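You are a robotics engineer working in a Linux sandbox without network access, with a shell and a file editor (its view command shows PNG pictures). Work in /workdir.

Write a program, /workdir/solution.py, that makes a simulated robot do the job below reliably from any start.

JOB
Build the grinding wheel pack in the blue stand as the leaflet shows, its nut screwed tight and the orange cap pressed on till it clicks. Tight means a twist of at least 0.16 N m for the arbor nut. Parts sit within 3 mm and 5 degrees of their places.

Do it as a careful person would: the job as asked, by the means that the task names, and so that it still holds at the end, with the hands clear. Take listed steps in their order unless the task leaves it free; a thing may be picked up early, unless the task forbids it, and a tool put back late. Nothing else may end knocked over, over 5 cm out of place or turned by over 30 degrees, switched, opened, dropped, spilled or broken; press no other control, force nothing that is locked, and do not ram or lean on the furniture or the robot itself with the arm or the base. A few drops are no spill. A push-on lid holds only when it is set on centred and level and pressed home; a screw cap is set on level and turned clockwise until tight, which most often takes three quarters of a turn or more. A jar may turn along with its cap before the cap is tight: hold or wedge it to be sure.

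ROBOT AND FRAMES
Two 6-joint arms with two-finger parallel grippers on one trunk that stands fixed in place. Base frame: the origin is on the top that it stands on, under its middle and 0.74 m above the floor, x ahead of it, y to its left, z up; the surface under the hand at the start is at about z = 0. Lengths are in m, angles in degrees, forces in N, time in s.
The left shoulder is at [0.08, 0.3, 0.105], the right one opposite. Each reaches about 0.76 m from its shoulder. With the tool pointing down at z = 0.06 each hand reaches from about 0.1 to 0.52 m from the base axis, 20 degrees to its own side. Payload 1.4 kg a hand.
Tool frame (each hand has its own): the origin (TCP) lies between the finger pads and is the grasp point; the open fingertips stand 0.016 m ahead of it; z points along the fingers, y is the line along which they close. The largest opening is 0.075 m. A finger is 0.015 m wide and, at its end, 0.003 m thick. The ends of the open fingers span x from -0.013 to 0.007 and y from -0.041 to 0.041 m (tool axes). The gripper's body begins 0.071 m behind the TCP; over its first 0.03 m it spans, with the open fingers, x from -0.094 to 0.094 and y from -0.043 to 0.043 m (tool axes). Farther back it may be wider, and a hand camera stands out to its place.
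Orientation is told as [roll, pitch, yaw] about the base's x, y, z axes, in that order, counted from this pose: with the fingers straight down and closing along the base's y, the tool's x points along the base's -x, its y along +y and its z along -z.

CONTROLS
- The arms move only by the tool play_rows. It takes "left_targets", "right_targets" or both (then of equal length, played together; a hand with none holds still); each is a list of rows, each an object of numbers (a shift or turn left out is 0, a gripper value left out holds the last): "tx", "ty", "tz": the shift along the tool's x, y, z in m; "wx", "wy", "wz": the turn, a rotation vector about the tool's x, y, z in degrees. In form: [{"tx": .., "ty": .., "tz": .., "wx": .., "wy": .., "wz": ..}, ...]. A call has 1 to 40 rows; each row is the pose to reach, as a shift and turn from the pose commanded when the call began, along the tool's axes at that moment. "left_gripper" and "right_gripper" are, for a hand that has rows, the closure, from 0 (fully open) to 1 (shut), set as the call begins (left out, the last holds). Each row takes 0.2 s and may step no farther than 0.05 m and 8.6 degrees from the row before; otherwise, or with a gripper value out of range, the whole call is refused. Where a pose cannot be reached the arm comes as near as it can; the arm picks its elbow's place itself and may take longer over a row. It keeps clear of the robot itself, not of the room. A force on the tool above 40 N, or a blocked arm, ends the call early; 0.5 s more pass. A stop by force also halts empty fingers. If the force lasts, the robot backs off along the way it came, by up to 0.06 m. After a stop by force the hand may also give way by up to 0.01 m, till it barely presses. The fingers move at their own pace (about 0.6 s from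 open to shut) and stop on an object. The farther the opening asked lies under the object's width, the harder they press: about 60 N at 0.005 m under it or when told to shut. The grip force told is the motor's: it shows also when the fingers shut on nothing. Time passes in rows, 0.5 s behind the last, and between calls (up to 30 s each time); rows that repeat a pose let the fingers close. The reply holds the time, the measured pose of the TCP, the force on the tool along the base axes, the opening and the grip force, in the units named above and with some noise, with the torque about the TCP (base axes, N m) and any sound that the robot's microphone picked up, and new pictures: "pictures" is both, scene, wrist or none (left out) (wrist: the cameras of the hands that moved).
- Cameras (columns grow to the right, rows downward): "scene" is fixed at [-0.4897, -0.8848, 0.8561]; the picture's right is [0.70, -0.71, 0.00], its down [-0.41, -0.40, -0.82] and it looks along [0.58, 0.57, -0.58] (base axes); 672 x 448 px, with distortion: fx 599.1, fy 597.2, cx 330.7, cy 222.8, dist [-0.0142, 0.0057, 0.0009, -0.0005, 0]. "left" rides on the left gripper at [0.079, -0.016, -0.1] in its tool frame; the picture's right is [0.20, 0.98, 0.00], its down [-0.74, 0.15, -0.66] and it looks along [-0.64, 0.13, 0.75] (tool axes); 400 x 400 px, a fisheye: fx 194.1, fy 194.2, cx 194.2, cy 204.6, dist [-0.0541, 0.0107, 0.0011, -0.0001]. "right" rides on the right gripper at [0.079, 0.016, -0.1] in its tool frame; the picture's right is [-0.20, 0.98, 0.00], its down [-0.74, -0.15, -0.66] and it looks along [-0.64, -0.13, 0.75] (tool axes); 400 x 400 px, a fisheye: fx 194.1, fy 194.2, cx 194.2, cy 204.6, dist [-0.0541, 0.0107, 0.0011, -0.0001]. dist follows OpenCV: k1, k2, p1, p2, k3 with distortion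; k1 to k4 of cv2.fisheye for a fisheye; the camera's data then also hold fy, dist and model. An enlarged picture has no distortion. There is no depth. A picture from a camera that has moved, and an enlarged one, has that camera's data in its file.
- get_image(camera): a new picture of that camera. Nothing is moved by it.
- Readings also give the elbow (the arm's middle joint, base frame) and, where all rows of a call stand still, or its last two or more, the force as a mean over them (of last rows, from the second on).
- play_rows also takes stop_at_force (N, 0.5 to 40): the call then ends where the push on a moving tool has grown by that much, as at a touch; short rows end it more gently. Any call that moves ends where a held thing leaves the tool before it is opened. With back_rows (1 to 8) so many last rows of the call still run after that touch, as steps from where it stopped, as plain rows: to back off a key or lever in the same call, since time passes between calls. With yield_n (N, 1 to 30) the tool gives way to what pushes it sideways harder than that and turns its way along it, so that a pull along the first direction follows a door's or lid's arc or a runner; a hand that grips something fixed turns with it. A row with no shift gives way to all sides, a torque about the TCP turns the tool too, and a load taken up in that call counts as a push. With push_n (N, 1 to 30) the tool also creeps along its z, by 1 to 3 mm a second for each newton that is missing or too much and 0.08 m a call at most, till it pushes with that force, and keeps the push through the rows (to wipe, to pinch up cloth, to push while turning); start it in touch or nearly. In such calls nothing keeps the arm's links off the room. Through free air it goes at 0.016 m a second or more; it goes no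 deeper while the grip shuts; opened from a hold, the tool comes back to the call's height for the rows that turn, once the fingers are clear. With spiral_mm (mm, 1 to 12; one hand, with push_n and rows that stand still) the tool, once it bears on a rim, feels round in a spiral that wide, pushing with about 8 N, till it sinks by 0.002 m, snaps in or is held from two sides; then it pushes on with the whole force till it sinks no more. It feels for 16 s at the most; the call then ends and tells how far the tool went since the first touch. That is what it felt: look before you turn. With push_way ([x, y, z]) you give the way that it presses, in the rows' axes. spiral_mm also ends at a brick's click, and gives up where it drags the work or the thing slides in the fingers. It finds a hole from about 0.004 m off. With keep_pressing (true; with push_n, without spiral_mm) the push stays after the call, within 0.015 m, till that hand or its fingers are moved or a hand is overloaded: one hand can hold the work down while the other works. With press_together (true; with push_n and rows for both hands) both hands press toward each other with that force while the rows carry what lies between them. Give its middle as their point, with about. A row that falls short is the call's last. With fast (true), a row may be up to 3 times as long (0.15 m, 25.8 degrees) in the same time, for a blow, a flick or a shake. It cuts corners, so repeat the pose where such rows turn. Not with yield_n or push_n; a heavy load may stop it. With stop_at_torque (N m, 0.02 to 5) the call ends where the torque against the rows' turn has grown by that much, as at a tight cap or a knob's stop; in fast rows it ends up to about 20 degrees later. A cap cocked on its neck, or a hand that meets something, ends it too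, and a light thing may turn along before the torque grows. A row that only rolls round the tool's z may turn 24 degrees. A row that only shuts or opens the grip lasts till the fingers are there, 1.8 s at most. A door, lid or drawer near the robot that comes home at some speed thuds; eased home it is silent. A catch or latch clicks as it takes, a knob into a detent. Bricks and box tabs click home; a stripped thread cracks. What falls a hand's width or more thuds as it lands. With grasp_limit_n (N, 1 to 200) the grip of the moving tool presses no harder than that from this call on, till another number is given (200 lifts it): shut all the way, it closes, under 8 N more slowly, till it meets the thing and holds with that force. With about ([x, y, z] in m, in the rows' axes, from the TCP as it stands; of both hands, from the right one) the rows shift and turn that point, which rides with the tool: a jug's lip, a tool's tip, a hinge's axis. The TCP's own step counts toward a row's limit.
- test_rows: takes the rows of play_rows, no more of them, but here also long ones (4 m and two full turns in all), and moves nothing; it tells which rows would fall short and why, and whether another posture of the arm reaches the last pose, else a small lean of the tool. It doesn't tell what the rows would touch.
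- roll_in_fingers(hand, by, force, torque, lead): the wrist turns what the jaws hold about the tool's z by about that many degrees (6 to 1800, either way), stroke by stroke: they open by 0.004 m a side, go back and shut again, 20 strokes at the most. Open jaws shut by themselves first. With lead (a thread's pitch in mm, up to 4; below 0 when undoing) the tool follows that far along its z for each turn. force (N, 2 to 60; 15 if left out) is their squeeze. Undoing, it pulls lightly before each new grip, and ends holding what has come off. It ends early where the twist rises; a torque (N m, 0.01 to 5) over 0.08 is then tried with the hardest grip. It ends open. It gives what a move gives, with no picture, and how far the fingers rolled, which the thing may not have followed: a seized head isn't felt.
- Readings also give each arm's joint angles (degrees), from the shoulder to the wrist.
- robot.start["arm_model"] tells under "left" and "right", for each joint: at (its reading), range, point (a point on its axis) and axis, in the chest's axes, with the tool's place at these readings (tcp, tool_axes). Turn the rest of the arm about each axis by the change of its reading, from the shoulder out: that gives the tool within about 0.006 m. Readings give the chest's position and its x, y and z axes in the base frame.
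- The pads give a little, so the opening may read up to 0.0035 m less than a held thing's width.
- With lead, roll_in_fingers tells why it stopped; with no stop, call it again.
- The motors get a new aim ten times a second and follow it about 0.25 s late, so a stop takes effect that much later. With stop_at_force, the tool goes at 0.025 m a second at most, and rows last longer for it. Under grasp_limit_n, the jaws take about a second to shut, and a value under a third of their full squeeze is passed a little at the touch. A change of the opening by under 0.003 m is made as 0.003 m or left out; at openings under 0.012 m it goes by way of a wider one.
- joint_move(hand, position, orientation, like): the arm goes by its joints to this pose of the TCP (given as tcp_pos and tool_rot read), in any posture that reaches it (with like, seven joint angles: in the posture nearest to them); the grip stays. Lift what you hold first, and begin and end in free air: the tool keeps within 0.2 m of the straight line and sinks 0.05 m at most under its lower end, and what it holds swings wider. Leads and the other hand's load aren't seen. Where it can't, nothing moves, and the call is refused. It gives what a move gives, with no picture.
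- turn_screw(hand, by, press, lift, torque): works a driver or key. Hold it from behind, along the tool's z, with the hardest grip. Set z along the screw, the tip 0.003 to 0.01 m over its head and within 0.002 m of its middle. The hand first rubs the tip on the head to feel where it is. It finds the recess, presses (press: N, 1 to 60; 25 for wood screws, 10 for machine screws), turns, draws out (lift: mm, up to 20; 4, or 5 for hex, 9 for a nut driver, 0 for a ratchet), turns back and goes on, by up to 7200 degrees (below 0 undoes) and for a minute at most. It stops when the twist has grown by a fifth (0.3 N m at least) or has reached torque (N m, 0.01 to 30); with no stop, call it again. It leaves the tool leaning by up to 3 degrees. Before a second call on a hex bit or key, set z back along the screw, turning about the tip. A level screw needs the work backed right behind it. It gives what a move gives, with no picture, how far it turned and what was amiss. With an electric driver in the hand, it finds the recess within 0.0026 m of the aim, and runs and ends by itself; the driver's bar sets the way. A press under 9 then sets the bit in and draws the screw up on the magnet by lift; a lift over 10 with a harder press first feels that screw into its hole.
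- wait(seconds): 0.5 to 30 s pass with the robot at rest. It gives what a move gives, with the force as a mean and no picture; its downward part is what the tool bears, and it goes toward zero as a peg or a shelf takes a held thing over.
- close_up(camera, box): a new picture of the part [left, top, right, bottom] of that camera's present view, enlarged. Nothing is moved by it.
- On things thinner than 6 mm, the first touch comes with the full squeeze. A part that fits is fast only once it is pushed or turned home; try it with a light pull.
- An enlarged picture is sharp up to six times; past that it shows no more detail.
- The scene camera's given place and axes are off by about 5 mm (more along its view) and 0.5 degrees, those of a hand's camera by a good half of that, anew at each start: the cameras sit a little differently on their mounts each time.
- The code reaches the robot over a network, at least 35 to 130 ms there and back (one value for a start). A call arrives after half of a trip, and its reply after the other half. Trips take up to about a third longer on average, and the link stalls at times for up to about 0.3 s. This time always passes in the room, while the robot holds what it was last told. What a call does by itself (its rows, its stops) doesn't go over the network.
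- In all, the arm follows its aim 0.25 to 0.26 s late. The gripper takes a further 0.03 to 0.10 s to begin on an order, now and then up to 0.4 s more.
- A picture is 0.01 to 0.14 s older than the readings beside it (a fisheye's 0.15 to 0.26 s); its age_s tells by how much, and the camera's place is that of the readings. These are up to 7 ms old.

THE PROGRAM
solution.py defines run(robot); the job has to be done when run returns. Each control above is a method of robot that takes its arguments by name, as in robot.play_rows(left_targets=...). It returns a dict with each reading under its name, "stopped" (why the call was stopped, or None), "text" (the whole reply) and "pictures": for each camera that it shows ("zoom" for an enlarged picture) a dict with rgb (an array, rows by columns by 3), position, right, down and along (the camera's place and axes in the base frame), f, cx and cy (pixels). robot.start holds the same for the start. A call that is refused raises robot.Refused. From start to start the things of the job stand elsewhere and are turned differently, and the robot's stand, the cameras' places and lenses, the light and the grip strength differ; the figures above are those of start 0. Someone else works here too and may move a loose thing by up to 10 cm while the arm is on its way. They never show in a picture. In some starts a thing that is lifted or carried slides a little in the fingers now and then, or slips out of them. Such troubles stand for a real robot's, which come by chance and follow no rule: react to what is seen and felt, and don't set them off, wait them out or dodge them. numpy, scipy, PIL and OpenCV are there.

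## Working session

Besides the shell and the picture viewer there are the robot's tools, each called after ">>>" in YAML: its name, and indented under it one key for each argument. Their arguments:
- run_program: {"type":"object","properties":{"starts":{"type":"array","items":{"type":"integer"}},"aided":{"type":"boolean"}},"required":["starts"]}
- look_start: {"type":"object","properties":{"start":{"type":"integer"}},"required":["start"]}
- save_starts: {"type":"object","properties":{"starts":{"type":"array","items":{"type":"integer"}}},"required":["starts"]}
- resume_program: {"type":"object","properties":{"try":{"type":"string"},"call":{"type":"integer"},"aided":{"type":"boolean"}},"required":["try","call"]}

Start 0 reads:
time_s: 0.0
left_tcp_pos: [0.4001, 0.2934, 0.1163]
left_tool_rot: [-1.0, -0.4, 0.4]
left_ft_force: [0.3, 0.4, -0.5]
left_wrist_torque: [-0.02, -0.02, -0.03]
left_finger_gap: 0.075
left_gripper_force: 0.0
left_joint angles: [0.5, 24.8, 0.0, 76.2, 78.6, 89.1, 0.9]
left_elbow: [0.1909, 0.2989, 0.345]
right_tcp_pos: [0.3995, -0.2931, 0.1233]
right_tool_rot: [1.0, 0.4, -0.4]
right_ft_force: [0.1, 0.5, -0.5]
right_wrist_torque: [0.0, -0.03, -0.03]
right_finger_gap: 0.075
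right_gripper_force: 0.1
right_joint angles: [0.5, 25.5, 0.0, 73.7, 81.1, 88.9, 0.9]
right_elbow: [0.1941, -0.299, 0.343]
chest position: [-0.0001, -0.0, 0.105]
chest axes: [[1.0, 0.0, 0.0], [0.0, 1.0, 0.0], [0.0, 0.0, 1.0]]
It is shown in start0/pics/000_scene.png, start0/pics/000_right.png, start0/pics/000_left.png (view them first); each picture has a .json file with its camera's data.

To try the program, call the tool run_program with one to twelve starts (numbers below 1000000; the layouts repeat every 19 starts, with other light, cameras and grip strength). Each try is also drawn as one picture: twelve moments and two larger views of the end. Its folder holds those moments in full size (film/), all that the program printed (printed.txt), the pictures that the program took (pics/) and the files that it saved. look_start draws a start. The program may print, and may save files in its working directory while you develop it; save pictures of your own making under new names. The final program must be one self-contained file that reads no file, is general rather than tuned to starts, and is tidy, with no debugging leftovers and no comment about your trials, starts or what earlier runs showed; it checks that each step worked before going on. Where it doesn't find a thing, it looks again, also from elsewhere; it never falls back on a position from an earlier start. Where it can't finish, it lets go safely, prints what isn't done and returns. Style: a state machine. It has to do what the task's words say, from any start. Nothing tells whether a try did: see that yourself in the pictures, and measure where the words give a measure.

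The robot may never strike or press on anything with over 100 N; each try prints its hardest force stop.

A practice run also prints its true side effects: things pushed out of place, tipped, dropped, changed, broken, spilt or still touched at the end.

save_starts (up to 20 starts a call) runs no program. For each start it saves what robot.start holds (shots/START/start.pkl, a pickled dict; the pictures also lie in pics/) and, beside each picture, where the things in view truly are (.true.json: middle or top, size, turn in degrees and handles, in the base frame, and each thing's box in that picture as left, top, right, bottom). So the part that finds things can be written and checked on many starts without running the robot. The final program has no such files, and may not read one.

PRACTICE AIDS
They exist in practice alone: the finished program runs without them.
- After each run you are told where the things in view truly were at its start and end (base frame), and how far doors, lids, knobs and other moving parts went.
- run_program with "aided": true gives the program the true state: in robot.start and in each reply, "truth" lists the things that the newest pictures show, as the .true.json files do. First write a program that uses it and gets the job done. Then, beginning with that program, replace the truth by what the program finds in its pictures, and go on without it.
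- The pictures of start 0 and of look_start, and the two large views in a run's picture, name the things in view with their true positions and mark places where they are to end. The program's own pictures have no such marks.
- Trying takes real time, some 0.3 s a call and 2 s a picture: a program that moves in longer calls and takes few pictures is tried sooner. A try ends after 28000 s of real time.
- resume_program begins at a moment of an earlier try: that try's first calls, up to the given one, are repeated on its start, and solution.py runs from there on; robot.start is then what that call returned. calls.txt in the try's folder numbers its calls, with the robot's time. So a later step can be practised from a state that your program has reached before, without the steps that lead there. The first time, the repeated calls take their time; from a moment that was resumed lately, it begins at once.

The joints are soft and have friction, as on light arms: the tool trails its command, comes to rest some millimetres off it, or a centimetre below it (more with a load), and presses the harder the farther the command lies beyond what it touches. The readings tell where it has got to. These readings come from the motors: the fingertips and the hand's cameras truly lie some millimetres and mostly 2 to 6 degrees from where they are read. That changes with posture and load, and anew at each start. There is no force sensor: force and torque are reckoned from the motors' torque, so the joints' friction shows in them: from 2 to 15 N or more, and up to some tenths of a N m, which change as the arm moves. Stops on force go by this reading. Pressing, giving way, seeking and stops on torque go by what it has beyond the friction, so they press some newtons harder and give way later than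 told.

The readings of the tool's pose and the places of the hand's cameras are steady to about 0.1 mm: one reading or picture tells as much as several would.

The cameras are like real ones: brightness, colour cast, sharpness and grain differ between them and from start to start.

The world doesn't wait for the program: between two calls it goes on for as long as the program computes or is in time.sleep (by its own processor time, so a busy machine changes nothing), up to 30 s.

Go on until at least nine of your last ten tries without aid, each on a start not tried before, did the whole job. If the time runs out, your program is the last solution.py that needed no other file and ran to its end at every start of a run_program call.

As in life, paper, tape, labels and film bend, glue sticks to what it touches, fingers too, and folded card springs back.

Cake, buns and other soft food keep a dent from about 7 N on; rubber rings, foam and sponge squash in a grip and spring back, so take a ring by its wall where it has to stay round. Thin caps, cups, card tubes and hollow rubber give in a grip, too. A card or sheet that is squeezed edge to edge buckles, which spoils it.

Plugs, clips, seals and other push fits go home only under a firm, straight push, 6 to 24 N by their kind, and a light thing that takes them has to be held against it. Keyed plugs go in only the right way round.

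```bash
cd /workdir && ls -laR . | head -50 && cat start0/pics/*.json; nproc; free -g; python3 -c "import cv2, numpy, scipy; print(cv2.__version__, numpy.__version__, scipy.__version__)"; python3 --version
```

```text
.:
total 16
drwxr-xr-x  4 agent agent 4096 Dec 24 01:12 .
drwxr-xr-x 22 root  root  4096 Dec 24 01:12 ..
drwxr-xr-x  2 agent agent 4096 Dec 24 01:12 pics
drwxr-xr-x  3 agent agent 4096 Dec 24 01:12 start0

./pics:
total 8
drwxr-xr-x 2 agent agent 4096 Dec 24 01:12 .
drwxr-xr-x 4 agent agent 4096 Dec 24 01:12 ..

./start0:
total 12
drwxr-xr-x 3 agent agent 4096 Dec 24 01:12 .
drwxr-xr-x 4 agent agent 4096 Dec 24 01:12 ..
drwxr-xr-x 2 agent agent 4096 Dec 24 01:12 pics

./start0/pics:
total 976
drwxr-xr-x 2 agent agent   4096 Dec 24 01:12 .
drwxr-xr-x 3 agent agent   4096 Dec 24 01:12 ..
-rw-r--r-- 1 agent agent    276 Jan  1  1970 000_left.json
-rw-r--r-- 1 agent agent 246888 Jan  1  1970 000_left.png
-rw-r--r-- 1 agent agent    277 Jan  1  1970 000_right.json
-rw-r--r-- 1 agent agent 218412 Jan  1  1970 000_right.png
-rw-r--r-- 1 agent agent    279 Jan  1  1970 000_scene.json
-rw-r--r-- 1 agent agent 505985 Jan  1  1970 000_scene.png
{"position": [0.3204, 0.2788, 0.2163], "right": [-0.2086, 0.9778, -0.0174], "down": [0.7328, 0.1681, 0.6593], "along": [0.6476, 0.1248, -0.7517], "f": 194.1, "cx": 194.2, "cy": 204.6, "fy": 194.2, "dist": [-0.0541, 0.0107, 0.0011, -0.0001], "model": "fisheye", "age_s": 0.162}{"position": [0.3216, -0.2777, 0.2239], "right": [0.2102, 0.9776, 0.0167], "down": [0.7413, -0.1705, 0.6493], "along": [0.6375, -0.1241, -0.7604], "f": 194.1, "cx": 194.2, "cy": 204.6, "fy": 194.2, "dist": [-0.0541, 0.0107, 0.0011, -0.0001], "model": "fisheye", "age_s": 0.197}{"position": [-0.4897, -0.8848, 0.8561], "right": [0.6995, -0.7146, 0.0], "down":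 [-0.4123, -0.4035, -0.8168], "along": [0.5837, 0.5714, -0.5769], "f": 599.1, "cx": 330.7, "cy": 222.8, "fy": 597.2, "dist": [-0.0142, 0.0057, 0.0009, -0.0005, 0], "model": "radial", "age_s": 0.107}2
               total        used        free      shared  buff/cache   available
Mem:               3           0           3           0           0           3
Swap:              0           0           0
4.12.0 2.3.5 1.16.1
Python 3.13.15
```

View /workdir/start0/pics/000_scene.png

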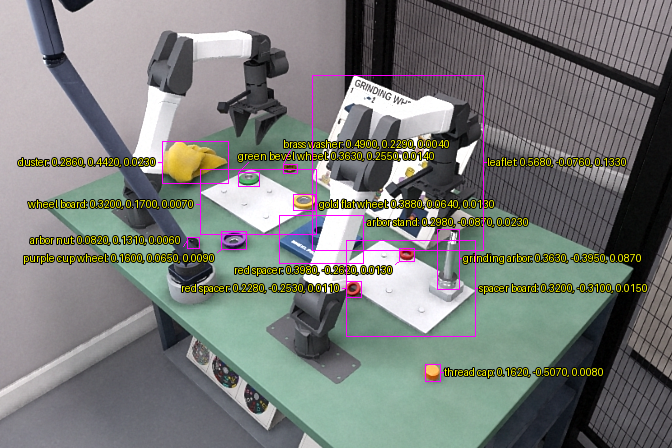

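View /workdir/start0/pics/000_right.png

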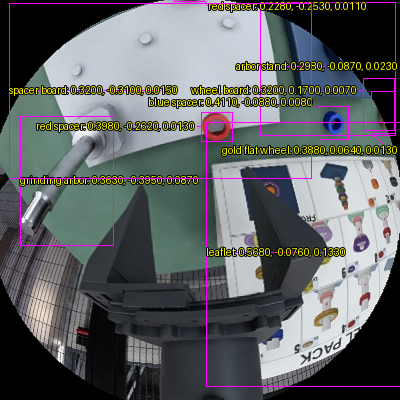

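View /workdir/start0/pics/000_left.png

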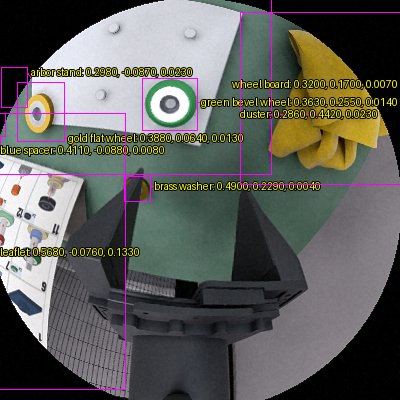

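>>> save_starts:
  starts: [0,1,2,3,4,5,6,7,8,9,10,11,12,13,14,15,16,17,18,19]

```text
shots/0: start.pkl, pics/000_scene.true.json, pics/000_right.true.json, pics/000_left.true.json
shots/1: start.pkl, pics/000_scene.true.json, pics/000_right.true.json, pics/000_left.true.json
shots/2: start.pkl, pics/000_scene.true.json, pics/000_right.true.json, pics/000_left.true.json
shots/3: start.pkl, pics/000_scene.true.json, pics/000_right.true.json, pics/000_left.true.json
shots/4: start.pkl, pics/000_scene.true.json, pics/000_right.true.json, pics/000_left.true.json
shots/5: start.pkl, pics/000_scene.true.json, pics/000_right.true.json, pics/000_left.true.json
shots/6: start.pkl, pics/000_scene.true.json, pics/000_right.true.json, pics/000_left.true.json
shots/7: start.pkl, pics/000_scene.true.json, pics/000_right.true.json, pics/000_left.true.json
shots/8: start.pkl, pics/000_scene.true.json, pics/000_right.true.json, pics/000_left.true.json
shots/9: start.pkl, pics/000_scene.true.json, pics/000_right.true.json, pics/000_left.true.json
shots/10: start.pkl, pics/000_scene.true.json, pics/000_right.true.json, pics/000_left.true.json
shots/11: start.pkl, pics/000_scene.true.json, pics/000_right.true.json, pics/000_left.true.json
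shots/12: start.pkl, pics/000_scene.true.json, pics/000_right.true.json, pics/000_left.true.json
shots/13: start.pkl, pics/000_scene.true.json, pics/000_right.true.json, pics/000_left.true.json
shots/14: start.pkl, pics/000_scene.true.json, pics/000_right.true.json, pics/000_left.true.json
shots/15: start.pkl, pics/000_scene.true.json, pics/000_right.true.json, pics/000_left.true.json
shots/16: start.pkl, pics/000_scene.true.json, pics/000_right.true.json, pics/000_left.true.json
shots/17: start.pkl, pics/000_scene.true.json, pics/000_right.true.json, pics/000_left.true.json
shots/18: start.pkl, pics/000_scene.true.json, pics/000_right.true.json, pics/000_left.true.json
shots/19: start.pkl, pics/000_scene.true.json, pics/000_right.true.json, pics/000_left.true.json
```

```bash
cd /workdir && ls -R shots/0; cat shots/0/pics/000_scene.true.json; echo; python3 -c "
import pickle
d=pickle.load(open('shots/0/start.pkl','rb'))
for k,v in d.items():
    if k=='pictures':
        for c,p in v.items():
            print(c,{a:(b.shape if a=='rgb' else b) for a,b in p.items()})
    else: print(k,repr(v))
"
```

```text
shots/0:
pics
start.pkl

shots/0/pics:
000_left.json
000_left.png
000_left.true.json
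000_right.json
000_right.png
000_right.true.json
000_scene.json
000_scene.png
000_scene.true.json
{"time_s": 0.0, "things": [{"name": "arbor stand", "centre": [0.298, -0.087, 0.023], "size": [0.14, 0.14, 0.045], "yaw": -88.0, "tilt": 0, "foot_top_z": [0.0, 0.045], "box": [279, 215, 363, 263]}, {"name": "grinding arbor", "centre": [0.363, -0.395, 0.087], "size": [0.04, 0.04, 0.156], "yaw": -90.0, "tilt": 0, "foot_top_z": [0.009, 0.165], "box": [437, 229, 459, 289]}, {"name": "red spacer", "centre": [0.398, -0.262, 0.013], "size": [0.032, 0.032, 0.01], "yaw": 62.0, "tilt": 0, "foot_top_z": [0.008, 0.018], "box": [399, 248, 414, 261]}, {"name": "gold flat wheel", "centre": [0.388, 0.064, 0.013], "size": [0.058, 0.058, 0.01], "yaw": 117.0, "tilt": 0, "foot_top_z": [0.008, 0.018], "box": [293, 194, 315, 210]}, {"name": "blue spacer", "centre": [0.411, -0.088, 0.008], "size": [0.032, 0.032, 0.015], "yaw": -166.0, "tilt": 0, "foot_top_z": [0.0, 0.015]}, {"name": "green bevel wheel", "centre": [0.363, 0.255, 0.014], "size": [0.056, 0.056, 0.012], "yaw": -90.0, "tilt": 0, "foot_top_z": [0.008, 0.02], "box": [238, 172, 259, 186]}, {"name": "red spacer", "centre": [0.228, -0.253, 0.011], "size": [0.032, 0.032, 0.01], "yaw": 53.0, "tilt": 27, "foot_top_z": [-0.003, 0.026], "box": [346, 281, 361, 297]}, {"name": "purple cup wheel", "centre": [0.16, 0.065, 0.009], "size": [0.058, 0.058, 0.017], "yaw": -88.0, "tilt": 0, "foot_top_z": [0.0, 0.017], "box": [221, 231, 246, 249]}, {"name": "brass washer", "centre": [0.49, 0.229, 0.004], "size": [0.038, 0.038, 0.008], "yaw": 126.0, "tilt": 0, "foot_top_z": [0.0, 0.008], "box": [283, 164, 297, 173]}, {"name": "arbor nut", "centre": [0.082, 0.131, 0.006], "size": [0.04, 0.04, 0.012], "yaw": 92.0, "tilt": 0, "foot_top_z": [0.0, 0.012], "box":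 [187, 237, 199, 248]}, {"name": "thread cap", "centre": [0.162, -0.507, 0.008], "size": [0.026, 0.026, 0.015], "yaw": 155.0, "tilt": 0, "foot_top_z": [0.0, 0.015], "box": [425, 364, 440, 381]}, {"name": "spacer board", "centre": [0.32, -0.31, 0.015], "size": [0.26, 0.175, 0.029], "yaw": -90.0, "tilt": 0, "foot_top_z": [0.0, 0.029], "box": [346, 240, 475, 336]}, {"name": "wheel board", "centre": [0.32, 0.17, 0.007], "size": [0.26, 0.175, 0.013], "yaw": -90.0, "tilt": 0, "foot_top_z": [0.0, 0.013], "box": [200, 169, 316, 234]}, {"name": "duster", "centre": [0.286, 0.442, 0.023], "corners": [[0.387, 0.384, 0.002], [0.342, 0.513, 0.015], [0.211, 0.509, 0.017], [0.238, 0.346, 0.024]], "top_z": 0.062, "own_corners": [[0.331, 0.48, 0.001], [0.387, 0.384, 0.002], [0.283, 0.456, 0.058], [0.262, 0.545, 0.001]], "lies_open": 0.23, "box": [162, 141, 228, 183]}, {"name": "leaflet", "centre": [0.568, -0.076, 0.133], "size": [0.42, 0.193, 0.265], "yaw": -95.0, "tilt": 0, "foot_top_z": [0.0, 0.265], "box": [312, 75, 483, 250]}]}
stopped None
text 'time_s: 0.0\nleft_tcp_pos: [0.4001, 0.2934, 0.1163]\nleft_tool_rot: [-1.0, -0.4, 0.4]\nleft_ft_force: [0.3, 0.4, -0.5]\nleft_wrist_torque: [-0.02, -0.02, -0.03]\nleft_finger_gap: 0.075\nleft_gripper_force: 0.0\nleft_joint angles: [0.5, 24.8, 0.0, 76.2, 78.6, 89.1, 0.9]\nleft_elbow: [0.1909, 0.2989, 0.345]\nright_tcp_pos: [0.3995, -0.2931, 0.1233]\nright_tool_rot: [1.0, 0.4, -0.4]\nright_ft_force: [0.1, 0.5, -0.5]\nright_wrist_torque: [0.0, -0.03, -0.03]\nright_finger_gap: 0.075\nright_gripper_force: 0.1\nright_joint angles: [0.5, 25.5, 0.0, 73.7, 81.1, 88.9, 0.9]\nright_elbow: [0.1941, -0.299, 0.343]\nchest position: [-0.0001, -0.0, 0.105]\nchest axes: [[1.0, 0.0, 0.0], [0.0, 1.0, 0.0], [0.0, 0.0, 1.0]]'
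time_s 0.0
left_tcp_pos [0.4001, 0.2934, 0.1163]
left_tool_rot [-1.0, -0.4, 0.4]
left_ft_force [0.3, 0.4, -0.5]
left_wrist_torque [-0.02, -0.02, -0.03]
left_finger_gap 0.075
left_gripper_force 0.0
left_joint angles [0.5, 24.8, 0.0, 76.2, 78.6, 89.1, 0.9]
left_elbow [0.1909, 0.2989, 0.345]
right_tcp_pos [0.3995, -0.2931, 0.1233]
right_tool_rot [1.0, 0.4, -0.4]
right_ft_force [0.1, 0.5, -0.5]
right_wrist_torque [0.0, -0.03, -0.03]
right_finger_gap 0.075
right_gripper_force 0.1
right_joint angles [0.5, 25.5, 0.0, 73.7, 81.1, 88.9, 0.9]
right_elbow [0.1941, -0.299, 0.343]
chest position [-0.0001, -0.0, 0.105]
chest axes [[1.0, 0.0, 0.0], [0.0, 1.0, 0.0], [0.0, 0.0, 1.0]]
scene {'position': array([-0.4897, -0.8848,  0.8561]), 'right': array([ 0.6995, -0.7146,  0.    ]), 'down': array([-0.4123, -0.4035, -0.8168]), 'along': array([ 0.5837,  0.5714, -0.5769]), 'f': 599.1, 'cx': 330.7, 'cy': 222.8, 'fy': 597.2, 'dist': array([-0.0142,  0.0057,  0.0009, -0.0005,  0.    ]), 'model': 'radial', 'age_s': 0.107, 'rgb': (448, 672, 3)}
right {'position': array([ 0.3216, -0.2777,  0.2239]), 'right': array([0.2102, 0.9776, 0.0167]), 'down': array([ 0.7413, -0.1705,  0.6493]), 'along': array([ 0.6375, -0.1241, -0.7604]), 'f': 194.1, 'cx': 194.2, 'cy': 204.6, 'fy': 194.2, 'dist': array([-0.0541,  0.0107,  0.0011, -0.0001]), 'model': 'fisheye', 'age_s': 0.197, 'rgb': (400, 400, 3)}
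left {'position': array([0.3204, 0.2788, 0.2163]), 'right': array([-0.2086,  0.9778, -0.0174]), 'down': array([0.7328, 0.1681, 0.6593]), 'along': array([ 0.6476,  0.1248, -0.7517]), 'f': 194.1, 'cx': 194.2, 'cy': 204.6, 'fy': 194.2, 'dist': array([-0.0541,  0.0107,  0.0011, -0.0001]), 'model': 'fisheye', 'age_s': 0.162, 'rgb': (400, 400, 3)}
arm_model {'left': {'at': [0.53, 24.79, 0.0, 76.18, 78.65, 89.05, 0.9], 'range': [[-148.0, 173.0], [-88.0, 118.0], [0.0, 0.0], [2.0, 175.0], [-88.0, 88.0], [2.0, 178.0], [-118.0, 118.0]], 'point': [[0.06, 0.3, -0.0409], [0.08, 0.2998, 0.0], [0.08, 0.2998, 0.0], [0.1907, 0.2988, 0.2397], [0.4426, 0.2965, 0.252], [0.4826, 0.2961, 0.1783], [0.4434, 0.2959, 0.1427]], 'axis': [[0.0, 0.0, -1.0], [0.0092, 1.0, 0.0], [0.0, 0.0, 0.0], [0.0092, 1.0, 0.0], [0.0092, 1.0, 0.0], [0.9999, -0.0092, 0.0067], [-0.0066, 0.0166, 0.9998]], 'slides': [False, False, False, False, False, False, False], 'tcp': [0.4002, 0.2934, 0.0114], 'tool_axes': [[-1.0, -0.0066, -0.0065], [-0.0064, 0.9998, -0.0166], [0.0066, -0.0166, -0.9998]]}, 'right': {'at': [0.51, 25.49, 0.0, 73.72, 81.14, 88.95, 0.89], 'range': [[-148.0, 173.0], [-88.0, 118.0], [0.0, 0.0], [2.0, 175.0], [-88.0, 88.0], [2.0, 178.0], [-118.0, 118.0]], 'point': [[0.06, -0.3, -0.0409], [0.08, -0.2998, 0.0], [0.08, -0.2998, 0.0], [0.1936, -0.2988, 0.2383], [0.445, -0.2965, 0.2583], [0.4841, -0.2962, 0.1841], [0.4444, -0.2959, 0.149]], 'axis': [[0.0, 0.0, 1.0], [-0.0089, 1.0, 0.0], [0.0, 0.0, 0.0], [-0.0089, 1.0, 0.0], [-0.0089, 1.0, 0.0], [-0.9999, -0.0089, 0.0062], [-0.0064, 0.0183, -0.9998]], 'slides': [False, False, False, False, False, False, False], 'tcp': [0.3995, -0.2932, 0.0183], 'tool_axes': [[-1.0, 0.0066, 0.0065], [0.0067, 0.9998, 0.0182], [-0.0064, 0.0183, -0.9998]]}}
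```

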